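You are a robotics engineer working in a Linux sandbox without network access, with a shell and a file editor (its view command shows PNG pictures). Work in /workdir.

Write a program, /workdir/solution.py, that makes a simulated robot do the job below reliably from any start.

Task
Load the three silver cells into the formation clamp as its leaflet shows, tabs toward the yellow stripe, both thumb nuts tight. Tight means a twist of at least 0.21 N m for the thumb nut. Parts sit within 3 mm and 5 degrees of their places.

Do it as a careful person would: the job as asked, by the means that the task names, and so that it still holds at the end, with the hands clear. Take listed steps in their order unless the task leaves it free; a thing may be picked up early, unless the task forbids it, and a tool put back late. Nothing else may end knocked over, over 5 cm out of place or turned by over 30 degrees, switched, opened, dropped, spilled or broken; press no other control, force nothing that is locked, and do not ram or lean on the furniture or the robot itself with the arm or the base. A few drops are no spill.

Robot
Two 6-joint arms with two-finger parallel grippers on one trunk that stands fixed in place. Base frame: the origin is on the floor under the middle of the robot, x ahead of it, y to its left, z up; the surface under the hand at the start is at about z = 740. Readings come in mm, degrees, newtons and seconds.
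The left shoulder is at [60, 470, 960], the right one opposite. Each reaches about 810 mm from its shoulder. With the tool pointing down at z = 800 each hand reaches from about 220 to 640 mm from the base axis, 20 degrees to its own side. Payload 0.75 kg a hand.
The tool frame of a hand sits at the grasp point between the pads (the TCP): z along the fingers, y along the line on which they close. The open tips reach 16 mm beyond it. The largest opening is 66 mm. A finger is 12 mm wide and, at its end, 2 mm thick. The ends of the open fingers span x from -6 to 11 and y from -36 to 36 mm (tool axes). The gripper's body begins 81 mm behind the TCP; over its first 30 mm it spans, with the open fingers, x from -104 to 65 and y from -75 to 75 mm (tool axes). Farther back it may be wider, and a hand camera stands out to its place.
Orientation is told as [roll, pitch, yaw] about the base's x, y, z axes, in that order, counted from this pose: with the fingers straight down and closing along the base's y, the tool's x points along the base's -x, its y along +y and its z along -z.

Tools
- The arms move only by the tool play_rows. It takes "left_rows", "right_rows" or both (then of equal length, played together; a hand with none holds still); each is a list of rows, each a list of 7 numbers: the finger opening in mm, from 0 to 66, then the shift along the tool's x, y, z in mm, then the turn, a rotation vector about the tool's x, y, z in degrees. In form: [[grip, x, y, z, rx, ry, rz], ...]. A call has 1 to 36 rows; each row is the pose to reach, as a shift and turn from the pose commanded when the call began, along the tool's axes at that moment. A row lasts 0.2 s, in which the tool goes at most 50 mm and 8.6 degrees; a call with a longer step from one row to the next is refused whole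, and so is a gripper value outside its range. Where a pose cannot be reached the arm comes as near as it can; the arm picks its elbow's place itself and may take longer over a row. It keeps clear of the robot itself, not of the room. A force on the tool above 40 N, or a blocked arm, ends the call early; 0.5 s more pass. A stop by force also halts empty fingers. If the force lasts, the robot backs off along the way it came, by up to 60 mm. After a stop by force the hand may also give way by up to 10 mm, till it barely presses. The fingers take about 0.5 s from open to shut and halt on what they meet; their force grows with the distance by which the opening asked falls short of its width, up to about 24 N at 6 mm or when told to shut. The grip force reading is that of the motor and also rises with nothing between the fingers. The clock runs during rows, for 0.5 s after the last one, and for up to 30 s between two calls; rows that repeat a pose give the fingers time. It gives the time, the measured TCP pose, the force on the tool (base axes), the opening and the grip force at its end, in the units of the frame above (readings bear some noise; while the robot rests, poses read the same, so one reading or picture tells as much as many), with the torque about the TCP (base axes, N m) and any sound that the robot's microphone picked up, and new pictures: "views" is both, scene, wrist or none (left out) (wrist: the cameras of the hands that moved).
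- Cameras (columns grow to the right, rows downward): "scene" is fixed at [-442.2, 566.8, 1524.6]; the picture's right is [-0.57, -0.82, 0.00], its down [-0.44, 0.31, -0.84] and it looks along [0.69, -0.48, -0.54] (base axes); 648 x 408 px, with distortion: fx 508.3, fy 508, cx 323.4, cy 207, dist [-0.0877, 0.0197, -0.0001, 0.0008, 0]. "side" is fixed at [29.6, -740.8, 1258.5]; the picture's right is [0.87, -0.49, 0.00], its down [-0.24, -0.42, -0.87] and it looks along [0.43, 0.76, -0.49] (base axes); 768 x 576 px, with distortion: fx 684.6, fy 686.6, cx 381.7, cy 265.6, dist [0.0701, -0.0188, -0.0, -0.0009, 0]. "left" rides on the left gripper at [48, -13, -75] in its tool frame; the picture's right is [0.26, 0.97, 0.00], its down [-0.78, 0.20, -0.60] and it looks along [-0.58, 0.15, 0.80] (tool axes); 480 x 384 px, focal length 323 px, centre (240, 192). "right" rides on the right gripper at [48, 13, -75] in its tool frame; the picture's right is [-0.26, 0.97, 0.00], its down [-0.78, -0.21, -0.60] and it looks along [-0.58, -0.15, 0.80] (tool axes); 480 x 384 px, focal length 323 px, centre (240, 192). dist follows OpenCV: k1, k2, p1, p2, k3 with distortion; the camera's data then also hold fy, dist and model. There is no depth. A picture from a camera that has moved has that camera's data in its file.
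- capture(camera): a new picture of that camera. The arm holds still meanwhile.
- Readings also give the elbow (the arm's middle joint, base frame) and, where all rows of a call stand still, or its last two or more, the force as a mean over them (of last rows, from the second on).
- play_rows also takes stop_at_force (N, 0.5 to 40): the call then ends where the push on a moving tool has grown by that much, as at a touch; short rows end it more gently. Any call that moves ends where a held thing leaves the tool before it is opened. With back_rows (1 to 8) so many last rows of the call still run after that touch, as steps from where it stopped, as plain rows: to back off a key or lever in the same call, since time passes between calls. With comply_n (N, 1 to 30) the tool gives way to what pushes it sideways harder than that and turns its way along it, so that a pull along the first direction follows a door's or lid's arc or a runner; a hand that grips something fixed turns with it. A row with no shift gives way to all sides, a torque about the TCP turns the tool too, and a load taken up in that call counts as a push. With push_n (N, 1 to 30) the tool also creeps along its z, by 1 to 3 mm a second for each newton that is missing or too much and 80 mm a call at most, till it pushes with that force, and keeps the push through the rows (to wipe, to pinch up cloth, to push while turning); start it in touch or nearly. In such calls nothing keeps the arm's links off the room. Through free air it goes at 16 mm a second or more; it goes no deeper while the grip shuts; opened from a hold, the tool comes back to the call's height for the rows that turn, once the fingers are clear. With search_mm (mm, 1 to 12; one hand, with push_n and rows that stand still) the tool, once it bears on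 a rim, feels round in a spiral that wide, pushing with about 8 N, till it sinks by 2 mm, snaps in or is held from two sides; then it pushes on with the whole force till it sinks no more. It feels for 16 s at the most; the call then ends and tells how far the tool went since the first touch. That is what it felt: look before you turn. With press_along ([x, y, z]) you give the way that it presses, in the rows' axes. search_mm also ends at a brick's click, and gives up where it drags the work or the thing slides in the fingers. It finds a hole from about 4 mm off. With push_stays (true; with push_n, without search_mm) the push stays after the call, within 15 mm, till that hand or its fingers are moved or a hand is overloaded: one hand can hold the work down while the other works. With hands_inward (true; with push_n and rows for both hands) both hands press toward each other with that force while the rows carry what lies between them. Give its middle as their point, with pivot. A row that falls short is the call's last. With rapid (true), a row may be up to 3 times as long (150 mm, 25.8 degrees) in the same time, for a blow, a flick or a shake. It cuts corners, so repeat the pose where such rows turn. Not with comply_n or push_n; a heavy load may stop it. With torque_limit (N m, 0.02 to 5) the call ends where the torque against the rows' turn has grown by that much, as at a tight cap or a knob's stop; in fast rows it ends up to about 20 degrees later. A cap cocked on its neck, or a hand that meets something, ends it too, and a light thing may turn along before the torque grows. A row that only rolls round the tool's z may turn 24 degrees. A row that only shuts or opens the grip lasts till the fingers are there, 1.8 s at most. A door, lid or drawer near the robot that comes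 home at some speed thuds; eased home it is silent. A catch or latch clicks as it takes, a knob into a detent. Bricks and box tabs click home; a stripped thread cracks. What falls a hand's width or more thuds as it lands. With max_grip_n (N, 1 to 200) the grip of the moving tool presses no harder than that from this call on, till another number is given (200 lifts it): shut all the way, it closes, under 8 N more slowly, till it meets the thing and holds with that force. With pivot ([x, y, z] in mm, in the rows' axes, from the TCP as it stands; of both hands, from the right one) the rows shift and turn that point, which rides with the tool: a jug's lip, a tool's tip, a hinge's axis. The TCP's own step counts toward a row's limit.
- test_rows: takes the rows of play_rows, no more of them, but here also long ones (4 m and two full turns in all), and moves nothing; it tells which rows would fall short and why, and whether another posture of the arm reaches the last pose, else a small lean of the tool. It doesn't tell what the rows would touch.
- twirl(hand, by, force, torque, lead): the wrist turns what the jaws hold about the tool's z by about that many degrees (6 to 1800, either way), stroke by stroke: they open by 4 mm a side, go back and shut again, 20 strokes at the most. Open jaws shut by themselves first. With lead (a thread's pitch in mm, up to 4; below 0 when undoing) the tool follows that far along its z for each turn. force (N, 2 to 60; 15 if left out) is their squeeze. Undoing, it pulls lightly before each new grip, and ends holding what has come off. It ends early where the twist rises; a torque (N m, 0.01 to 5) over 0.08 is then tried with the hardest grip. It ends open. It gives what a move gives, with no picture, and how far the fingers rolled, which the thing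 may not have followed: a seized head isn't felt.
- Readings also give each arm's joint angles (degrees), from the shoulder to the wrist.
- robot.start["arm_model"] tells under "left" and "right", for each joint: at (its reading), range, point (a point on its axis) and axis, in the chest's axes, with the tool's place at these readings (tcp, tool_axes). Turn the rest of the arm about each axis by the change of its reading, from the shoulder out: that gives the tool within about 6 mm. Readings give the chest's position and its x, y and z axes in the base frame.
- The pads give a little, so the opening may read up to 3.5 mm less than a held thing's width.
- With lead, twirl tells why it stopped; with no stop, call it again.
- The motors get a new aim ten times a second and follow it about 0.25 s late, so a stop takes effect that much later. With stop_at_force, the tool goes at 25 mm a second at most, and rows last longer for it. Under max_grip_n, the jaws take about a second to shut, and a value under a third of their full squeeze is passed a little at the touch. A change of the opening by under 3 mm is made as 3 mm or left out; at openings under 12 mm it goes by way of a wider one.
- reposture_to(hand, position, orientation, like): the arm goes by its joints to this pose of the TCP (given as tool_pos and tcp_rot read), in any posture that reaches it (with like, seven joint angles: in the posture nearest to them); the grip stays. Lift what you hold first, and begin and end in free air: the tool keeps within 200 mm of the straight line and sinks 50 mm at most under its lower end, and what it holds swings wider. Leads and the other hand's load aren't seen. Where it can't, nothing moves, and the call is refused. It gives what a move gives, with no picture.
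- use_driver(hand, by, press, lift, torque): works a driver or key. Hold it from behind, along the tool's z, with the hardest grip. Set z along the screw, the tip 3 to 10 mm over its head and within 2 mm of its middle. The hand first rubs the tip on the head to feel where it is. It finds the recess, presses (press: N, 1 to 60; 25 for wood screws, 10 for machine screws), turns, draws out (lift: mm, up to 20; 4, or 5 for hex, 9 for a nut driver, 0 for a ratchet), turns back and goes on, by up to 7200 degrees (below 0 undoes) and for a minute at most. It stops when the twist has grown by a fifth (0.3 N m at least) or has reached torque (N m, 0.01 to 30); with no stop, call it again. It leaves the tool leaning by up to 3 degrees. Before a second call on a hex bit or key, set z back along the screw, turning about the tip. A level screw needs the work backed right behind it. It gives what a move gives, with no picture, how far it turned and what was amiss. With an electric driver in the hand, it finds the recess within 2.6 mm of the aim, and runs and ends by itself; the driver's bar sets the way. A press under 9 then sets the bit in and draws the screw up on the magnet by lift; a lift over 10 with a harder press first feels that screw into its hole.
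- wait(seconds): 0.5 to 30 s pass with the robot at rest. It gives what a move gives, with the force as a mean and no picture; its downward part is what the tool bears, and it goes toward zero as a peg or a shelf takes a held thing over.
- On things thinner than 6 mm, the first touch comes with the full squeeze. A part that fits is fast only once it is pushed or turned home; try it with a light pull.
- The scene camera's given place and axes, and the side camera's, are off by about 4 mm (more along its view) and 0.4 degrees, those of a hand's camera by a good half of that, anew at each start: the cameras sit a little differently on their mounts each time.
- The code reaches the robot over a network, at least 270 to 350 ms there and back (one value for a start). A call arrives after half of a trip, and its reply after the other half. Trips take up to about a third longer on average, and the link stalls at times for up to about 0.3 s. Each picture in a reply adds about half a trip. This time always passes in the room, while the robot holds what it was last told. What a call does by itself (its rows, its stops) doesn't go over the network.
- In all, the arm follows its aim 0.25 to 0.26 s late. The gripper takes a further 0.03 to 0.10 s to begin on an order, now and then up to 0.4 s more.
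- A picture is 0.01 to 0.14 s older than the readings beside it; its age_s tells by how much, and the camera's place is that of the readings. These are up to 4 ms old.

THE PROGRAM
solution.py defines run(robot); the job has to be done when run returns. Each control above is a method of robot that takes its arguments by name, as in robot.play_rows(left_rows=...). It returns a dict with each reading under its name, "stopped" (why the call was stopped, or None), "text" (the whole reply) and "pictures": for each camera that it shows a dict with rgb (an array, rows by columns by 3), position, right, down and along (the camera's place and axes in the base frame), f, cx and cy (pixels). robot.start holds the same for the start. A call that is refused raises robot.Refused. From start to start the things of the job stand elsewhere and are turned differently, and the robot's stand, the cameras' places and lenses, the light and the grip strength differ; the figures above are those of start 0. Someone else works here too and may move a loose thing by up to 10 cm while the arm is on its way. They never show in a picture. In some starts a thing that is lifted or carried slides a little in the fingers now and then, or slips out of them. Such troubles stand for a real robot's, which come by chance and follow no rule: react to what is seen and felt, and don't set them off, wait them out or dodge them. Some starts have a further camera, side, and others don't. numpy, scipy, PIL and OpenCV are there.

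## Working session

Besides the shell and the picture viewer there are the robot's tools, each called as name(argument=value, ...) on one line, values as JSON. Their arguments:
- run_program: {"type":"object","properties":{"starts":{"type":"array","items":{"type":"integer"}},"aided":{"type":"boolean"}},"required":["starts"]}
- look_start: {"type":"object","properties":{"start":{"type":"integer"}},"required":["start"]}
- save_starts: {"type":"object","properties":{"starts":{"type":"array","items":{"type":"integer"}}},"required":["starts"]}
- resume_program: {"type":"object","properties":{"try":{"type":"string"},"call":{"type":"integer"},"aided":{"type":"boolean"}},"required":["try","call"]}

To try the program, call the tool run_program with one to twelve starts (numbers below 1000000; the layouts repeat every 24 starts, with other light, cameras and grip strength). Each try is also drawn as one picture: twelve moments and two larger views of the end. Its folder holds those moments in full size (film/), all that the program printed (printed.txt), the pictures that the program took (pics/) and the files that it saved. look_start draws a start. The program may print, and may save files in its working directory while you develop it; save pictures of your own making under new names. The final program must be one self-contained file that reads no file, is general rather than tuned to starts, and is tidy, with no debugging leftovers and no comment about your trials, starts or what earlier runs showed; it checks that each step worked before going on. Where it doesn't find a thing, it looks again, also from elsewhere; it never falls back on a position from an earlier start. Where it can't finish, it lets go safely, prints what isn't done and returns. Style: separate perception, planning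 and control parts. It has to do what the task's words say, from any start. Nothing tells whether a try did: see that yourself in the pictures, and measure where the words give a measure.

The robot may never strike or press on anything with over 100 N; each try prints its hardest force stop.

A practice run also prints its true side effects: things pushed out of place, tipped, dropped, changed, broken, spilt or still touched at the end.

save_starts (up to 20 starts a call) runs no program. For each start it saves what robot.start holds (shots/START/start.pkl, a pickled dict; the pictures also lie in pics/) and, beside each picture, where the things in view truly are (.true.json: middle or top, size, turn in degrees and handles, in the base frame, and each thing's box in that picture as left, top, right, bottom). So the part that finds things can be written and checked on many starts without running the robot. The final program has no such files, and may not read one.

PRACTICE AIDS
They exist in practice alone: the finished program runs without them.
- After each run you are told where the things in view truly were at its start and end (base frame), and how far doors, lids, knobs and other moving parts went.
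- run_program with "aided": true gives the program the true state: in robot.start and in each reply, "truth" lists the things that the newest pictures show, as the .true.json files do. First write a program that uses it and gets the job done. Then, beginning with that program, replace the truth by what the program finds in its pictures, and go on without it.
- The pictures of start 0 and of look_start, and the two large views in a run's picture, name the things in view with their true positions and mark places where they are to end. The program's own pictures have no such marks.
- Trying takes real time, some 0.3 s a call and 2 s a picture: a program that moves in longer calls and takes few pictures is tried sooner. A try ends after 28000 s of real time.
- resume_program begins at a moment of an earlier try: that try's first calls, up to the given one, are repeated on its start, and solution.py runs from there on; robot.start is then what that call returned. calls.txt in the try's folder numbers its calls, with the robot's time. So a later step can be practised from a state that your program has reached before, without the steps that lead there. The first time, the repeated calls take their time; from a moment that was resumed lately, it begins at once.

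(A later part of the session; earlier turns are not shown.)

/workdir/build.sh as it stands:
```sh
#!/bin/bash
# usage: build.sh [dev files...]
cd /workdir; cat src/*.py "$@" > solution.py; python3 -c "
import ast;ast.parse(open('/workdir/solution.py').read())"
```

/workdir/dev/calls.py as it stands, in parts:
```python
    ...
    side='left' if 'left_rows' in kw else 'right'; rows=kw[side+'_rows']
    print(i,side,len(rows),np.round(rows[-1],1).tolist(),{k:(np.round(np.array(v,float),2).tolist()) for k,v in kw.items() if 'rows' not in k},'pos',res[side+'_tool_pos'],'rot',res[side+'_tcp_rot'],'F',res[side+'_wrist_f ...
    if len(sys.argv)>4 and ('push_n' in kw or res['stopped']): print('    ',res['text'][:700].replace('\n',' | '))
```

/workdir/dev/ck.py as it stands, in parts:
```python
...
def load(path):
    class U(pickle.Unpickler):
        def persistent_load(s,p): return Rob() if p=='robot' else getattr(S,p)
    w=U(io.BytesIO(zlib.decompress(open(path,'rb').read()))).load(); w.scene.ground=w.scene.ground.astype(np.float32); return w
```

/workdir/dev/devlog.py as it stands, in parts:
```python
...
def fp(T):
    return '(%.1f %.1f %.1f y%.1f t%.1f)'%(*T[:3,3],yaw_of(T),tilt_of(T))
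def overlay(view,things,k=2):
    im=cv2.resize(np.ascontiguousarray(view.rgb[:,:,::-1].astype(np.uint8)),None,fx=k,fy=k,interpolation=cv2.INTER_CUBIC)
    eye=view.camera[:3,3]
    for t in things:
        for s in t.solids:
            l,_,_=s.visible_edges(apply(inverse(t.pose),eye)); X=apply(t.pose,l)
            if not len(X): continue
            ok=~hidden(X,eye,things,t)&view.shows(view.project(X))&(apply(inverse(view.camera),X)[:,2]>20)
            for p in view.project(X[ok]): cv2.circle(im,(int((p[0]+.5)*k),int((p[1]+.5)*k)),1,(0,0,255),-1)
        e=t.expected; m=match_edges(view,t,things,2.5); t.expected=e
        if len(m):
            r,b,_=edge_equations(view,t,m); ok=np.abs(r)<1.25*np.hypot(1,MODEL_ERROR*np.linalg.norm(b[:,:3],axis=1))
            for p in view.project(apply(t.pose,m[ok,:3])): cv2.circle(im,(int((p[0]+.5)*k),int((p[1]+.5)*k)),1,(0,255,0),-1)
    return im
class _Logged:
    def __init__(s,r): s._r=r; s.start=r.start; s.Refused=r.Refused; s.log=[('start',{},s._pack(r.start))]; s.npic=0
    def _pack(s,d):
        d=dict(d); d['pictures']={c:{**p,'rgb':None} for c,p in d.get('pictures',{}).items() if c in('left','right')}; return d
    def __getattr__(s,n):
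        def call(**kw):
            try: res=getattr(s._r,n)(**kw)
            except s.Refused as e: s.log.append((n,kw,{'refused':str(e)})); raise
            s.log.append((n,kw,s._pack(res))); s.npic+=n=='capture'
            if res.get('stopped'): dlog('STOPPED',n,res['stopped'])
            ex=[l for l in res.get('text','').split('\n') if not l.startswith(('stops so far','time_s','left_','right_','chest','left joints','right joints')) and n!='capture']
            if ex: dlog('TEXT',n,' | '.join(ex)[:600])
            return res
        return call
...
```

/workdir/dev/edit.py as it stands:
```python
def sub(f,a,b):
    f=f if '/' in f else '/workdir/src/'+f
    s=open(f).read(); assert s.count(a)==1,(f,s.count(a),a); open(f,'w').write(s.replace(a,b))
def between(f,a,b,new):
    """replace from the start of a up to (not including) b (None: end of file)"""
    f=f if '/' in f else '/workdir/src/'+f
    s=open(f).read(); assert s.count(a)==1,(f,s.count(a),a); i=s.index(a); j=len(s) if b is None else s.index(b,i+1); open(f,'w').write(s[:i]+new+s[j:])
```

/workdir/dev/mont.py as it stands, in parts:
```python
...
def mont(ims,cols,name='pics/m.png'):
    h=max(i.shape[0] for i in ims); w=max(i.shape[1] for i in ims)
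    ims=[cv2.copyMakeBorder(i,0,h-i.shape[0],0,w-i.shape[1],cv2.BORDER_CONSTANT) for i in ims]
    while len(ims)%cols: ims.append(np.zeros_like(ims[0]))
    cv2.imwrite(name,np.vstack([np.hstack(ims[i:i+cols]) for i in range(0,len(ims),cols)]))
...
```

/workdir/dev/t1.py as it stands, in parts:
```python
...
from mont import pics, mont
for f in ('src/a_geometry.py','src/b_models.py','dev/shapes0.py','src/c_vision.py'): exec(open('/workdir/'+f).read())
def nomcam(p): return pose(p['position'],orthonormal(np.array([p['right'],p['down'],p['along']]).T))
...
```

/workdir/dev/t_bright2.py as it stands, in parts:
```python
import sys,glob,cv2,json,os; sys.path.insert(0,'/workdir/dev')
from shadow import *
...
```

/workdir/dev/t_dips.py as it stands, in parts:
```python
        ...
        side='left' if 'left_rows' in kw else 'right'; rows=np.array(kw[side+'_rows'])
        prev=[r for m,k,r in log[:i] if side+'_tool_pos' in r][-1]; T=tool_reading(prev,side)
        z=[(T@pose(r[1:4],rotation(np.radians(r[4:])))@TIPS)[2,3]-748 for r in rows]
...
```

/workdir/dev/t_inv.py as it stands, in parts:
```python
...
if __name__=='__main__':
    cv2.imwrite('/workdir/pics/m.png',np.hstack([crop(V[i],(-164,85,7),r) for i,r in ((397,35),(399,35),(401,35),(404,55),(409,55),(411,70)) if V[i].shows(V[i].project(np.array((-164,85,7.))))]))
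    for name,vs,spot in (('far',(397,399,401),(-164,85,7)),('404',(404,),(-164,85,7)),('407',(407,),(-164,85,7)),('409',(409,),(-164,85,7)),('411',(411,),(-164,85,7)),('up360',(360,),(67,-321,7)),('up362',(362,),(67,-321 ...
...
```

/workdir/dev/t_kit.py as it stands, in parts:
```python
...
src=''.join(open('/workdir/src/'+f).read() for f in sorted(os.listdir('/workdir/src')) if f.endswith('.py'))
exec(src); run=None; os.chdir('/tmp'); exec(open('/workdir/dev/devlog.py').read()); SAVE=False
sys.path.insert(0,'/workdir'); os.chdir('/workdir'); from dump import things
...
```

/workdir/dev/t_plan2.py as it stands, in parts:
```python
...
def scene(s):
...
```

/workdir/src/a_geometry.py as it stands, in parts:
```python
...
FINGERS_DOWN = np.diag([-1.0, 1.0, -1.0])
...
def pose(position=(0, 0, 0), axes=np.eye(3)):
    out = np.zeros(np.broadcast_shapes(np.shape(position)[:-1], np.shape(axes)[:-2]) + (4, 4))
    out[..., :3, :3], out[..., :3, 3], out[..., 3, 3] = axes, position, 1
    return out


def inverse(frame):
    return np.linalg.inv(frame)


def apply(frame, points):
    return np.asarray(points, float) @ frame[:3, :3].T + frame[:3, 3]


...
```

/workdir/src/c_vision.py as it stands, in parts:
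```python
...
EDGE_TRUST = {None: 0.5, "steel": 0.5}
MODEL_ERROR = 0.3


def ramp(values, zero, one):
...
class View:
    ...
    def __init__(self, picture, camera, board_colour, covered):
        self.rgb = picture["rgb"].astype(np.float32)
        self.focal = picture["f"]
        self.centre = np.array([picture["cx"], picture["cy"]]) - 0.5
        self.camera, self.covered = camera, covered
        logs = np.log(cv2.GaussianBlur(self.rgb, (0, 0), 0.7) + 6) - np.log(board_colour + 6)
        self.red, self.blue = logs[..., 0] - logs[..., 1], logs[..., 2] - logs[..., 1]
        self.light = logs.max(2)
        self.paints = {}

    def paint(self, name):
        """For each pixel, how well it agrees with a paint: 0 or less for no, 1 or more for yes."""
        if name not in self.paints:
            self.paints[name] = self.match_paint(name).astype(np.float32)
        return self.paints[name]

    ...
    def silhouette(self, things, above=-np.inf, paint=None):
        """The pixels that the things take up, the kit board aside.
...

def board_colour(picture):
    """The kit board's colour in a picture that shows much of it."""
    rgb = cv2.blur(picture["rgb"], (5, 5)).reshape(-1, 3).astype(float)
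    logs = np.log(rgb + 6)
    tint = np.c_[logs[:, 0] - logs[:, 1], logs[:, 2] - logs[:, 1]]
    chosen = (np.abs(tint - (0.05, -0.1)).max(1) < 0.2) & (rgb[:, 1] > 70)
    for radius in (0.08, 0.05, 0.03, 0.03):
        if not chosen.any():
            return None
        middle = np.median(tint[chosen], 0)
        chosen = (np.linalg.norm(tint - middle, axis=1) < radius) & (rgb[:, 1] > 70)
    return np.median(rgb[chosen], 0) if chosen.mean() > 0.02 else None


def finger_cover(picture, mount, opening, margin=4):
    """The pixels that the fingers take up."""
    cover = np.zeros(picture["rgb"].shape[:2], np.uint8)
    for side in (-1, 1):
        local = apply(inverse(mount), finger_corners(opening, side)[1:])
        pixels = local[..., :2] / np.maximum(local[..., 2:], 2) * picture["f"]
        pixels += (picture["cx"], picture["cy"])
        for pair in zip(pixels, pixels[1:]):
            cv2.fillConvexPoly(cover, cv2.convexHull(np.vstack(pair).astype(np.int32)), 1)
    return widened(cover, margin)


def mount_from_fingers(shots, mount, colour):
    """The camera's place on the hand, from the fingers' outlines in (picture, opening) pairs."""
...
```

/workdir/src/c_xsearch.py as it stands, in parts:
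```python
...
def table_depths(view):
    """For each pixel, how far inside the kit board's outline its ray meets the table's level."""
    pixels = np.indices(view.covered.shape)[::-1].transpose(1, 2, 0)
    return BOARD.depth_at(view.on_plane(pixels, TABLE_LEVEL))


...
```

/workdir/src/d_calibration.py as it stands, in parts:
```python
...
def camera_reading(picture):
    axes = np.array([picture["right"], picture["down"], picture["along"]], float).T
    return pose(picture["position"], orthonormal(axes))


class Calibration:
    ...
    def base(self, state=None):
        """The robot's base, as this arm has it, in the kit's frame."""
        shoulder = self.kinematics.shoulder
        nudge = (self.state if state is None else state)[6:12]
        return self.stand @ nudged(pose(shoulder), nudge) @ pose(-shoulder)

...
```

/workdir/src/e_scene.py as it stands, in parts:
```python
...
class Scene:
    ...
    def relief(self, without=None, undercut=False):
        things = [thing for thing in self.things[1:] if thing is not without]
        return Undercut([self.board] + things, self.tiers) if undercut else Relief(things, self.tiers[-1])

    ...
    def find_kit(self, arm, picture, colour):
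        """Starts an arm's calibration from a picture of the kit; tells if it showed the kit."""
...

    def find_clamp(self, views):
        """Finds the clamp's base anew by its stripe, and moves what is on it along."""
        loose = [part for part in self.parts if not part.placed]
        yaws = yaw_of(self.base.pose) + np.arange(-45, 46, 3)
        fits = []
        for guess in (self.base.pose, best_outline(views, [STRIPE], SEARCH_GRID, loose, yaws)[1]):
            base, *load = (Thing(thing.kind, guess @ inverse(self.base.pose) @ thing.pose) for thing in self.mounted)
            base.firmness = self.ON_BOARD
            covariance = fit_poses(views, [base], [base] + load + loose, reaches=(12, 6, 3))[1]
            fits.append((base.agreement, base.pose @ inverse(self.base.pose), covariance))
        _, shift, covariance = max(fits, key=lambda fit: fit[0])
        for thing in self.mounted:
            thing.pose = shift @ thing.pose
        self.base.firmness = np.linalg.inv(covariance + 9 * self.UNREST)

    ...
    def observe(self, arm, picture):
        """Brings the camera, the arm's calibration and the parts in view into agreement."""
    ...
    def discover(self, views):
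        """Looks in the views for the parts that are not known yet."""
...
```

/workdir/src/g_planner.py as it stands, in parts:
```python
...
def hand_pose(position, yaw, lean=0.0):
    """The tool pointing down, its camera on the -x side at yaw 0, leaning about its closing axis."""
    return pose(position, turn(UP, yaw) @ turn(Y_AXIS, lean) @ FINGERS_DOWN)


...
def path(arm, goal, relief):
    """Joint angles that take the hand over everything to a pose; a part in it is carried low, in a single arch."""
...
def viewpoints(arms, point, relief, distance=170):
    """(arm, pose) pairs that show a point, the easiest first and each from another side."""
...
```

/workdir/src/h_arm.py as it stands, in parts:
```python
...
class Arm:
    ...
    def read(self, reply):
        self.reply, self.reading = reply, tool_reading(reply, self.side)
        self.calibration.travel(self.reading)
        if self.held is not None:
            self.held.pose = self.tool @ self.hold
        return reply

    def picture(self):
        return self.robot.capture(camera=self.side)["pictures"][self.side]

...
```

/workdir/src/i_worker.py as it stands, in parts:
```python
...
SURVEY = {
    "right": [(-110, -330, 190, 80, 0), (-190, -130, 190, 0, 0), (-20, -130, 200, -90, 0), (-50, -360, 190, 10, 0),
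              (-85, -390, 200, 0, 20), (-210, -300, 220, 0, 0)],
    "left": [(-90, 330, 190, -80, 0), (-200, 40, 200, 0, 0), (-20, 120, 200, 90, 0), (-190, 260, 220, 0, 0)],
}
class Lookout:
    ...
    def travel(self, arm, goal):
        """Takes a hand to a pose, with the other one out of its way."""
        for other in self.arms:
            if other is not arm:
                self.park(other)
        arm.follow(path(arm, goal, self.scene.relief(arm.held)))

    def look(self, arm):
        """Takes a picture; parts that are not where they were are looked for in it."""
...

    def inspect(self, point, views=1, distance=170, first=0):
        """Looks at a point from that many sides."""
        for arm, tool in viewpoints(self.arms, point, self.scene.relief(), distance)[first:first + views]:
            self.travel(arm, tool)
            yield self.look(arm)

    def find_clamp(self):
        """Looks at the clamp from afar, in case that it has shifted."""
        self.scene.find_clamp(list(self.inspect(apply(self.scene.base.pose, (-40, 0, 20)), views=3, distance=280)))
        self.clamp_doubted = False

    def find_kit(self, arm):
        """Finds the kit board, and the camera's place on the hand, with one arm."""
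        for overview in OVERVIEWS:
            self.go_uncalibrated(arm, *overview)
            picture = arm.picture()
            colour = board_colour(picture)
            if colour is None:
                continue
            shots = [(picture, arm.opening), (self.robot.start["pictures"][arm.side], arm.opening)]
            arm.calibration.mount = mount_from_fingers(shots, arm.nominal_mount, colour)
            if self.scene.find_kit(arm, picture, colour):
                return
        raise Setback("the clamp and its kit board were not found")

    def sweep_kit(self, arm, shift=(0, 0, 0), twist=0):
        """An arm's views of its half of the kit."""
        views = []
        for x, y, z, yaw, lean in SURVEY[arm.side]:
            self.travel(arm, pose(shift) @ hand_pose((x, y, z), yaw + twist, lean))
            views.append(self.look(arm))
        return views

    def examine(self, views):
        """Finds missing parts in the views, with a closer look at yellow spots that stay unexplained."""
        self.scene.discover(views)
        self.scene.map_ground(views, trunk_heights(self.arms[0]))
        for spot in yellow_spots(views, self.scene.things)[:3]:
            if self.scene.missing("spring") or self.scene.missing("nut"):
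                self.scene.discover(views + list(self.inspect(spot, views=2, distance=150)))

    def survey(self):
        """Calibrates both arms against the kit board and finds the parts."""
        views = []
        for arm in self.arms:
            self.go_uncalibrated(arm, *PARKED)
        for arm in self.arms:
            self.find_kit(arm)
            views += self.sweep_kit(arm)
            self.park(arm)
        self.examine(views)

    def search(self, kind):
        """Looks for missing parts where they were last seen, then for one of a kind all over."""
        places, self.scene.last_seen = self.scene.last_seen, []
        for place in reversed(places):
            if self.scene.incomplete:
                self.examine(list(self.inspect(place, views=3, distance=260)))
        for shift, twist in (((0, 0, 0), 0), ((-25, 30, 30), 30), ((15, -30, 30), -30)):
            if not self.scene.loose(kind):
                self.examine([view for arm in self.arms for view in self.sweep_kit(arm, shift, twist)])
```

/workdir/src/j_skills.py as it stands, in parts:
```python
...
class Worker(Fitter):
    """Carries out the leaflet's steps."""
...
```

```bash
cd /workdir && python3 - <<'E'
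import sys; sys.path.insert(0,'dev')
from edit import *
between('c_vision.py','def board_colour(','\n\ndef finger_cover','''def board_colour(picture):
    """The kit board's colour in a picture that shows much of it, from where it is not overexposed."""
    rgb = cv2.blur(picture["rgb"], (5, 5)).reshape(-1, 3).astype(float)
    logs = np.log(rgb + 6)
    tint = np.c_[logs[:, 0] - logs[:, 1], logs[:, 2] - logs[:, 1]]
    usable = (rgb[:, 1] > 70) & (rgb.max(1) < OVEREXPOSED)
    chosen = usable & (np.abs(tint - (0.05, -0.1)).max(1) < 0.2)
    for radius in (0.08, 0.05, 0.03, 0.03):
        if not chosen.any():
            return None
        middle = np.median(tint[chosen], 0)
        chosen = usable & (np.linalg.norm(tint - middle, axis=1) < radius)
    return np.median(rgb[chosen], 0) if chosen.mean() > 0.02 else None
''')
sub('c_vision.py','MODEL_ERROR = 0.3\n','MODEL_ERROR = 0.3\nOVEREXPOSED = 246\n')
E
./build.sh
```

```text
(no output)
```

```bash
cd /workdir && cat > dev/t_127.py <<'E'
import sys,glob,cv2,json,pickle,time; sys.path.insert(0,'/workdir/dev')
from shadow import *
from mont import mont
src=open('/workdir/dev/devlog.py').read(); exec(src[src.index('def overlay'):src.index('class _Logged')])
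class Rob: start=pickle.load(open('/workdir/shots/127/start.pkl','rb'))
w=Worker(Rob); A={a.side:a for a in w.arms}; GAIN=float(sys.argv[1]) if len(sys.argv)>1 else 1
def pic(p):
    j=json.load(open(p[:-4]+'.json')); j['rgb']=np.clip(cv2.imread(p)[:,:,::-1]*(GAIN if 'right' in p else 1),0,255).astype(np.uint8); return j
P=[p for p in sorted(glob.glob('/workdir/runs/044_start127/raw/*.png')) if '/000' not in p][:12]
views=[];ims=[];seen=set()
for p in P:
    j=pic(p); side=p[:-4].split('_')[-1]; arm=A[side]
    T=camera_reading(j)@inverse(arm.nominal_mount); r=dict(arm.reply); r[side+'_tool_pos']=T[:3,3].tolist(); r[side+'_tcp_rot']=Rotation.from_matrix(T[:3,:3]@FINGERS_DOWN.T).as_euler('xyz',degrees=True).tolist(); arm.read(r)
    if side not in seen:
        col=board_colour(j); arm.calibration.mount=mount_from_fingers([(j,66),(Rob.start['pictures'][side],66)],arm.nominal_mount,col)
        ok=w.scene.find_kit(arm,j,col); print(side,col,ok,w.scene.base.matched,w.scene.base.expected); 
        if ok: seen.add(side)
        continue
    v=w.scene.observe(arm,j); views.append(v); print(p[-13:],[(t.kind,t.matched,t.expected) for t in w.scene.things])
w.scene.discover(views)
for p in w.scene.parts: print(p.kind,fp(p.pose),p.matched,p.expected)
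for v in views[:3]:
    ims+=[overlay(v,w.scene.things,1),cv2.cvtColor((np.clip(v.paint('steel'),0,1)*255).astype(np.uint8),cv2.COLOR_GRAY2BGR)]
mont(ims,4,'/workdir/pics/m.png')
E
python3 dev/t_127.py 1.12; python3 dev/t_127.py
```

```text
right [210. 212. 205.] True 362 545
008_right.png [('board', 167, 187), ('base', 309, 500)]
011_right.png [('board', 129, 138), ('base', 130, 200)]
014_right.png [('board', 79, 84), ('base', 0, 0)]
017_right.png [('board', 49, 52), ('base', 0, 0)]
019_right.png [('board', 50, 53), ('base', 0, 0)]
022_right.png [('board', 107, 112), ('base', 0, 0)]
left [170. 163. 148.] True 241 311
/029_left.png [('board', 153, 169), ('base', 368, 509)]
/032_left.png [('board', 117, 135), ('base', 280, 365)]
/035_left.png [('board', 61, 71), ('base', 0, 0)]
/038_left.png [('board', 91, 111), ('base', 0, 0)]
carrier (-147.7 266.6 -0.1 y34.8 t0.0) 601 709
carrier (-7.9 215.4 -0.2 y-0.1 t0.1) 711 798
carrier (84.7 218.2 -0.2 y-178.4 t0.2) 528 601
plate (111.9 -0.4 0.0 y0.2 t0.1) 490 749
bar (-146.0 -0.5 -0.4 y-0.0 t0.0) 379 448
spring (-155.0 -310.2 -1.0 y18.8 t0.0) 286 308
spring (-13.6 -334.8 -8.9 y11.5 t0.0) 300 330
nut (-99.3 -53.8 -0.1 y9.3 t0.0) 174 186
nut (139.2 -392.7 -8.0 y-11.6 t0.0) 251 279
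right [224. 219. 199.] True 417 545
008_right.png [('board', 171, 188), ('base', 335, 500)]
011_right.png [('board', 129, 138), ('base', 164, 200)]
014_right.png [('board', 79, 84), ('base', 0, 0)]
017_right.png [('board', 49, 52), ('base', 0, 0)]
019_right.png [('board', 49, 53), ('base', 0, 0)]
022_right.png [('board', 110, 112), ('base', 0, 0)]
left [170. 163. 148.] True 240 310
/029_left.png [('board', 153, 169), ('base', 368, 509)]
/032_left.png [('board', 117, 135), ('base', 280, 363)]
/035_left.png [('board', 60, 70), ('base', 0, 0)]
/038_left.png [('board', 91, 111), ('base', 0, 0)]
carrier (-147.8 266.6 -0.1 y34.8 t0.0) 598 705
carrier (-8.0 215.5 -0.2 y-0.0 t0.1) 699 787
carrier (84.5 218.3 -0.1 y-178.4 t0.2) 542 618
cell (-120.9 -175.4 6.1 y0.1 t0.0) 697 765
cell (-12.2 -175.3 6.3 y0.0 t0.0) 593 726
cell (96.5 -175.3 6.3 y0.2 t0.0) 422 486
plate (112.0 -0.3 -0.0 y0.4 t0.1) 565 749
bar (-146.1 -0.3 -0.4 y0.0 t0.0) 371 441
spring (-155.0 -310.3 -1.0 y13.5 t0.0) 284 297
spring (-13.6 -334.9 -8.9 y-5.7 t0.0) 295 331
nut (-99.4 -53.8 -0.2 y-6.9 t0.0) 170 186
nut (139.4 -392.7 -8.0 y-34.1 t0.0) 250 279
```

View /workdir/pics/m.png

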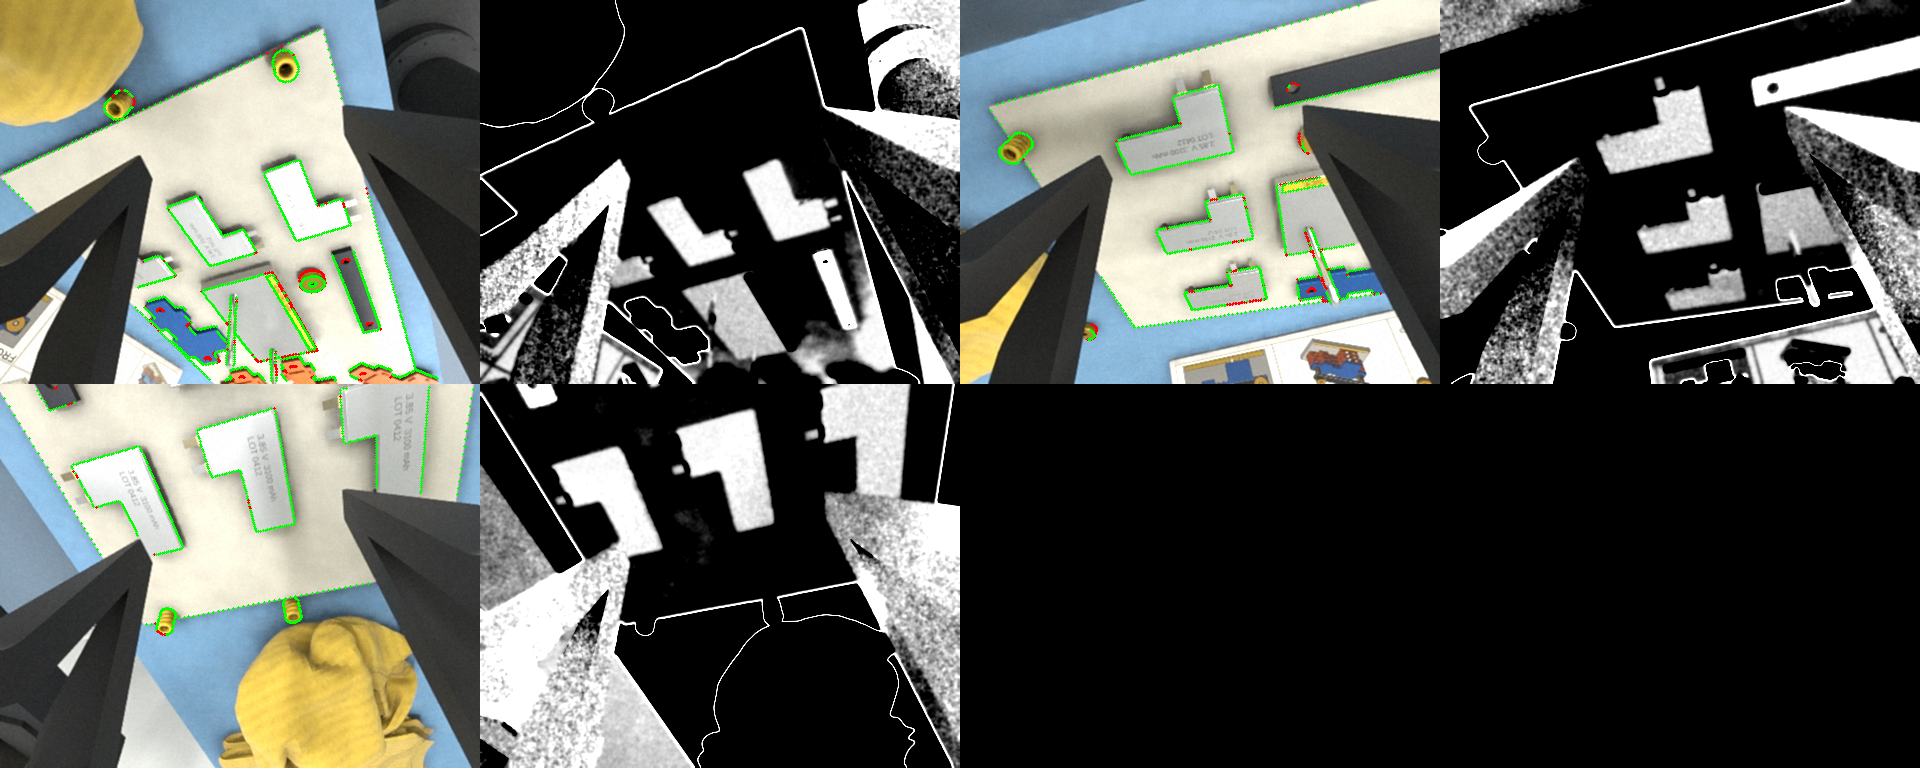

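```bash
cd /workdir && python3 - <<'E'
import sys; sys.path.insert(0,'dev')
from edit import *
sub('c_vision.py','''        self.camera, self.covered = camera, covered
        logs = np.log''','''        self.camera, self.covered = camera, covered
        self.balance(board_colour)

    def balance(self, board_colour):
        logs = np.log''')
between('c_vision.py','def board_colour(','    logs = np.log(rgb + 6)\n    tint','''def board_colour(areas):
    """The kit board's colour in (image, mask) pairs that show much of it, from where it is not overexposed."""
    rgb = np.vstack([cv2.blur(image, (5, 5))[mask].reshape(-1, 3) for image, mask in areas]).astype(float)
''')
sub('e_scene.py','''    def find_clamp(self, views):
''','''    def rebalance(self, arm, views):
        """Takes the kit board's tint anew from where it lies in an arm's views."""
        colour = board_colour([(view.rgb, (table_depths(view) > 15) & ~view.covered & ~view.silhouette([self.base]))
                               for view in views])
        if colour is not None:
            self.colours[arm.side] = colour * self.colours[arm.side][1] / colour[1]
        for view in views:
            view.balance(self.colours[arm.side])

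    def find_clamp(self, views):
''')
sub('i_worker.py','colour = board_colour(picture)','colour = board_colour([(picture["rgb"], True)])')
between('i_worker.py','    def inspect(','    def find_clamp','''    def look_from(self, arm, tool):
        """Takes a picture from a pose, or from as far toward it as the arm gets."""
        try:
            self.travel(arm, tool)
        except Setback as setback:
            print(f"{setback}; looking from there")
        return self.look(arm)

    def inspect(self, point, views, distance):
        """Views of a point from that many sides."""
        return [self.look_from(arm, tool)
                for arm, tool in viewpoints(self.arms, point, self.scene.relief(), distance)[:views]]

''')
sub('i_worker.py','self.scene.find_clamp(list(self.inspect(apply(self.scene.base.pose, (-40, 0, 20)), views=3, distance=280)))','self.scene.find_clamp(self.inspect(apply(self.scene.base.pose, (-40, 0, 20)), views=3, distance=280))')
between('i_worker.py','''        views = []
        for x, y, z, yaw, lean in SURVEY''','    def examine','''        return [self.look_from(arm, pose(shift) @ hand_pose((x, y, z), yaw + twist, lean))
                for x, y, z, yaw, lean in SURVEY[arm.side]]

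''')
sub('i_worker.py','views + list(self.inspect(spot, views=2, distance=150))','views + self.inspect(spot, views=2, distance=150)')
sub('i_worker.py','self.examine(list(self.inspect(place, views=3, distance=260)))','self.examine(self.inspect(place, views=3, distance=260))')
sub('i_worker.py','''            views += self.sweep_kit(arm)
''','''            own = self.sweep_kit(arm)
            self.scene.rebalance(arm, own)
            views += own
''')
sub('/workdir/dev/t_127.py','col=board_colour(j)',"col=board_colour([(j['rgb'],True)])")
sub('/workdir/dev/t_127.py','w.scene.discover(views)',"w.scene.rebalance(A['right'],views[:6]); w.scene.rebalance(A['left'],views[6:]); print(w.scene.colours); w.scene.discover(views)")
E
grep -n "inspect(\|board_colour" src/*.py dev/t_plan2.py dev/devlog.py dev/smoke.py; ./build.sh; for g in 0.4 1 1.12 1.2; do echo gain $g; python3 dev/t_127.py $g | grep -v png; done
```

```text
src/c_vision.py:28:    def __init__(self, picture, camera, board_colour, covered):
src/c_vision.py:33:        self.balance(board_colour)
src/c_vision.py:35:    def balance(self, board_colour):
src/c_vision.py:36:        logs = np.log(cv2.GaussianBlur(self.rgb, (0, 0), 0.7) + 6) - np.log(board_colour + 6)
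src/c_vision.py:242:def board_colour(areas):
src/e_scene.py:89:        colour = board_colour([(view.rgb, (table_depths(view) > 15) & ~view.covered & ~view.silhouette([self.base]))
src/i_worker.py:59:    def inspect(self, point, views, distance):
src/i_worker.py:66:        self.scene.find_clamp(self.inspect(apply(self.scene.base.pose, (-40, 0, 20)), views=3, distance=280))
src/i_worker.py:74:            colour = board_colour([(picture["rgb"], True)])
src/i_worker.py:94:                self.scene.discover(views + self.inspect(spot, views=2, distance=150))
src/i_worker.py:114:                self.examine(self.inspect(place, views=3, distance=260))
gain 0.4
right [92. 90. 82.] True 400 545
left [170. 163. 148.] True 241 309
{'right': array([91.99, 90.  , 82.36]), 'left': array([170.12, 163.  , 148.2 ])}
carrier (-147.8 266.6 -0.1 y34.8 t0.0) 600 705
carrier (-8.0 215.4 -0.2 y-0.0 t0.1) 699 787
carrier (84.5 218.3 -0.1 y-178.4 t0.2) 545 622
cell (-120.9 -175.4 6.1 y0.1 t0.0) 694 765
cell (-12.2 -175.4 6.3 y0.0 t0.0) 588 726
cell (96.5 -175.3 6.3 y0.2 t0.0) 425 486
plate (112.1 -0.2 0.0 y0.3 t0.1) 513 747
bar (-146.1 -0.5 -0.4 y0.0 t0.1) 389 466
spring (-155.0 -310.2 -1.0 y-18.8 t0.0) 292 308
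spring (-13.6 -334.9 -8.9 y14.5 t0.0) 289 320
nut (-99.4 -53.7 -0.1 y-13.6 t0.0) 165 186
nut (139.3 -392.7 -8.0 y-27.6 t0.0) 246 279
gain 1
right [224. 219. 199.] True 417 545
left [170. 163. 148.] True 240 310
{'right': array([223.69, 219.  , 200.93]), 'left': array([170.12, 163.  , 148.2 ])}
carrier (-147.8 266.6 -0.1 y34.8 t0.0) 600 705
carrier (-8.0 215.5 -0.2 y-0.0 t0.1) 699 786
carrier (84.5 218.3 -0.1 y-178.4 t0.2) 542 618
cell (-120.9 -175.4 6.1 y0.1 t0.0) 698 765
cell (-12.2 -175.3 6.3 y0.0 t0.0) 592 726
cell (96.5 -175.3 6.3 y0.2 t0.0) 421 486
plate (112.0 -0.2 -0.0 y0.4 t0.1) 564 749
bar (-146.1 -0.3 -0.4 y0.0 t0.0) 372 441
spring (-155.0 -310.3 -1.0 y-19.1 t0.0) 296 308
spring (-13.6 -334.9 -8.9 y8.6 t0.0) 302 331
nut (-99.5 -53.7 -0.2 y4.4 t0.0) 177 186
nut (139.4 -392.7 -8.0 y-34.5 t0.0) 251 279
gain 1.12
right [210. 212. 205.] True 362 545
left [170. 163. 148.] True 241 311
{'right': array([216.37, 212.  , 194.19]), 'left': array([170.12, 163.  , 148.2 ])}
carrier (-147.7 266.6 -0.1 y34.8 t0.0) 600 709
carrier (-7.9 215.4 -0.2 y-0.1 t0.1) 709 798
carrier (84.7 218.2 -0.2 y-178.4 t0.2) 528 601
cell (-120.8 -175.3 6.1 y0.1 t0.0) 630 765
cell (-12.3 -175.3 6.3 y0.0 t0.0) 592 725
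cell (96.4 -175.4 6.2 y0.2 t0.0) 360 485
plate (111.9 -0.4 -0.0 y0.3 t0.1) 550 749
bar (-146.0 -0.5 -0.4 y0.0 t0.0) 371 441
spring (-155.0 -310.2 -1.0 y25.5 t0.0) 286 309
spring (-13.6 -334.8 -8.9 y-8.6 t0.0) 300 331
nut (-99.3 -53.8 -0.1 y-3.4 t0.0) 176 186
nut (139.2 -392.7 -8.0 y-21.4 t0.0) 250 279
gain 1.2
right [155. 154. 150.] True 345 546
left [170. 163. 148.] True 241 309
{'right': array([157.15, 154.  , 140.28]), 'left': array([170.12, 163.  , 148.2 ])}
carrier (-147.7 266.6 0.0 y34.8 t0.1) 591 709
carrier (-7.8 215.5 -0.1 y-0.1 t0.1) 721 848
carrier (84.7 218.3 -0.1 y-178.4 t0.2) 563 647
cell (-12.2 -175.5 6.2 y0.1 t0.0) 524 725
cell (-120.8 -175.6 6.1 y0.1 t0.0) 581 766
cell (99.9 -303.3 -1.9 y-90.2 t0.0) 390 584
plate (112.1 -0.4 0.0 y0.2 t0.1) 562 750
bar (-145.9 -0.7 -0.3 y0.1 t0.1) 395 525
spring (-13.6 -334.8 -8.9 y11.9 t0.0) 312 331
spring (-154.9 -310.2 -1.0 y25.4 t0.0) 278 308
nut (-99.1 -53.6 -0.1 y7.1 t0.0) 175 186
nut (138.7 -392.6 -8.0 y-33.4 t0.0) 251 279
```

```bash
cd /workdir && ls && cat build.sh && wc -l src/*.py solution.py && awk 'length>120' solution.py | head && ls bak && ls runs | tail -20
```

```text
bak
build.sh
cache
dev
dump.py
fine.txt
log.txt
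pics
runs
shots
solution.py
src
start0
#!/bin/bash
# usage: build.sh [dev files...]
cd /workdir; cat src/*.py "$@" > solution.py; python3 -c "
import ast;ast.parse(open('/workdir/solution.py').read())"
   117 src/a_geometry.py
   321 src/b_models.py
   297 src/c_vision.py
   206 src/c_xsearch.py
    81 src/d_calibration.py
   191 src/e_scene.py
    77 src/f_kinematics.py
   460 src/g_planner.py
   291 src/h_arm.py
   119 src/i_worker.py
   515 src/j_skills.py
  2675 solution.py
  5350 total
s1
s10
s11
s12
s13
s14
s2
s3
s4
s5
s6
s7
s8
s9
src_0115
042_start113
042_start114
042_start115
042_start116
042_start117
042_start118
042_start119
043_start119
044_start120
044_start121
044_start122
044_start123
044_start124
044_start125
044_start126
044_start127
044_start128
044_start129
044_start130
044_start131
```

```bash
cd /workdir && diff -r bak/s14 src 2>/dev/null | head -200; ls bak/s14
```

```text
diff -r bak/s14/c_vision.py src/c_vision.py
6a7
> OVEREXPOSED = 246
31a33,35
>         self.balance(board_colour)
> 
>     def balance(self, board_colour):
238,240c242,244
< def board_colour(picture):
<     """The kit board's colour in a picture that shows much of it."""
<     rgb = cv2.blur(picture["rgb"], (5, 5)).reshape(-1, 3).astype(float)
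---
> def board_colour(areas):
>     """The kit board's colour in (image, mask) pairs that show much of it, from where it is not overexposed."""
>     rgb = np.vstack([cv2.blur(image, (5, 5))[mask].reshape(-1, 3) for image, mask in areas]).astype(float)
243c247,248
<     chosen = (np.abs(tint - (0.05, -0.1)).max(1) < 0.2) & (rgb[:, 1] > 70)
---
>     usable = (rgb[:, 1] > 70) & (rgb.max(1) < OVEREXPOSED)
>     chosen = usable & (np.abs(tint - (0.05, -0.1)).max(1) < 0.2)
248c253
<         chosen = (np.linalg.norm(tint - middle, axis=1) < radius) & (rgb[:, 1] > 70)
---
>         chosen = usable & (np.linalg.norm(tint - middle, axis=1) < radius)
diff -r bak/s14/e_scene.py src/e_scene.py
86a87,95
>     def rebalance(self, arm, views):
>         """Takes the kit board's tint anew from where it lies in an arm's views."""
>         colour = board_colour([(view.rgb, (table_depths(view) > 15) & ~view.covered & ~view.silhouette([self.base]))
>                                for view in views])
>         if colour is not None:
>             self.colours[arm.side] = colour * self.colours[arm.side][1] / colour[1]
>         for view in views:
>             view.balance(self.colours[arm.side])
> 
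diff -r bak/s14/i_worker.py src/i_worker.py
51,53c51,53
<     def inspect(self, point, views=1, distance=170, first=0):
<         """Looks at a point from that many sides."""
<         for arm, tool in viewpoints(self.arms, point, self.scene.relief(), distance)[first:first + views]:
---
>     def look_from(self, arm, tool):
>         """Takes a picture from a pose, or from as far toward it as the arm gets."""
>         try:
55c55,62
<             yield self.look(arm)
---
>         except Setback as setback:
>             print(f"{setback}; looking from there")
>         return self.look(arm)
> 
>     def inspect(self, point, views, distance):
>         """Views of a point from that many sides."""
>         return [self.look_from(arm, tool)
>                 for arm, tool in viewpoints(self.arms, point, self.scene.relief(), distance)[:views]]
59c66
<         self.scene.find_clamp(list(self.inspect(apply(self.scene.base.pose, (-40, 0, 20)), views=3, distance=280)))
---
>         self.scene.find_clamp(self.inspect(apply(self.scene.base.pose, (-40, 0, 20)), views=3, distance=280))
67c74
<             colour = board_colour(picture)
---
>             colour = board_colour([(picture["rgb"], True)])
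78,82c85,86
<         views = []
<         for x, y, z, yaw, lean in SURVEY[arm.side]:
<             self.travel(arm, pose(shift) @ hand_pose((x, y, z), yaw + twist, lean))
<             views.append(self.look(arm))
<         return views
---
>         return [self.look_from(arm, pose(shift) @ hand_pose((x, y, z), yaw + twist, lean))
>                 for x, y, z, yaw, lean in SURVEY[arm.side]]
90c94
<                 self.scene.discover(views + list(self.inspect(spot, views=2, distance=150)))
---
>                 self.scene.discover(views + self.inspect(spot, views=2, distance=150))
99c103,105
<             views += self.sweep_kit(arm)
---
>             own = self.sweep_kit(arm)
>             self.scene.rebalance(arm, own)
>             views += own
108c114
<                 self.examine(list(self.inspect(place, views=3, distance=260)))
---
>                 self.examine(self.inspect(place, views=3, distance=260))
a_geometry.py
b_models.py
c_vision.py
c_xsearch.py
d_calibration.py
e_scene.py
f_kinematics.py
g_planner.py
h_arm.py
i_worker.py
j_skills.py
```

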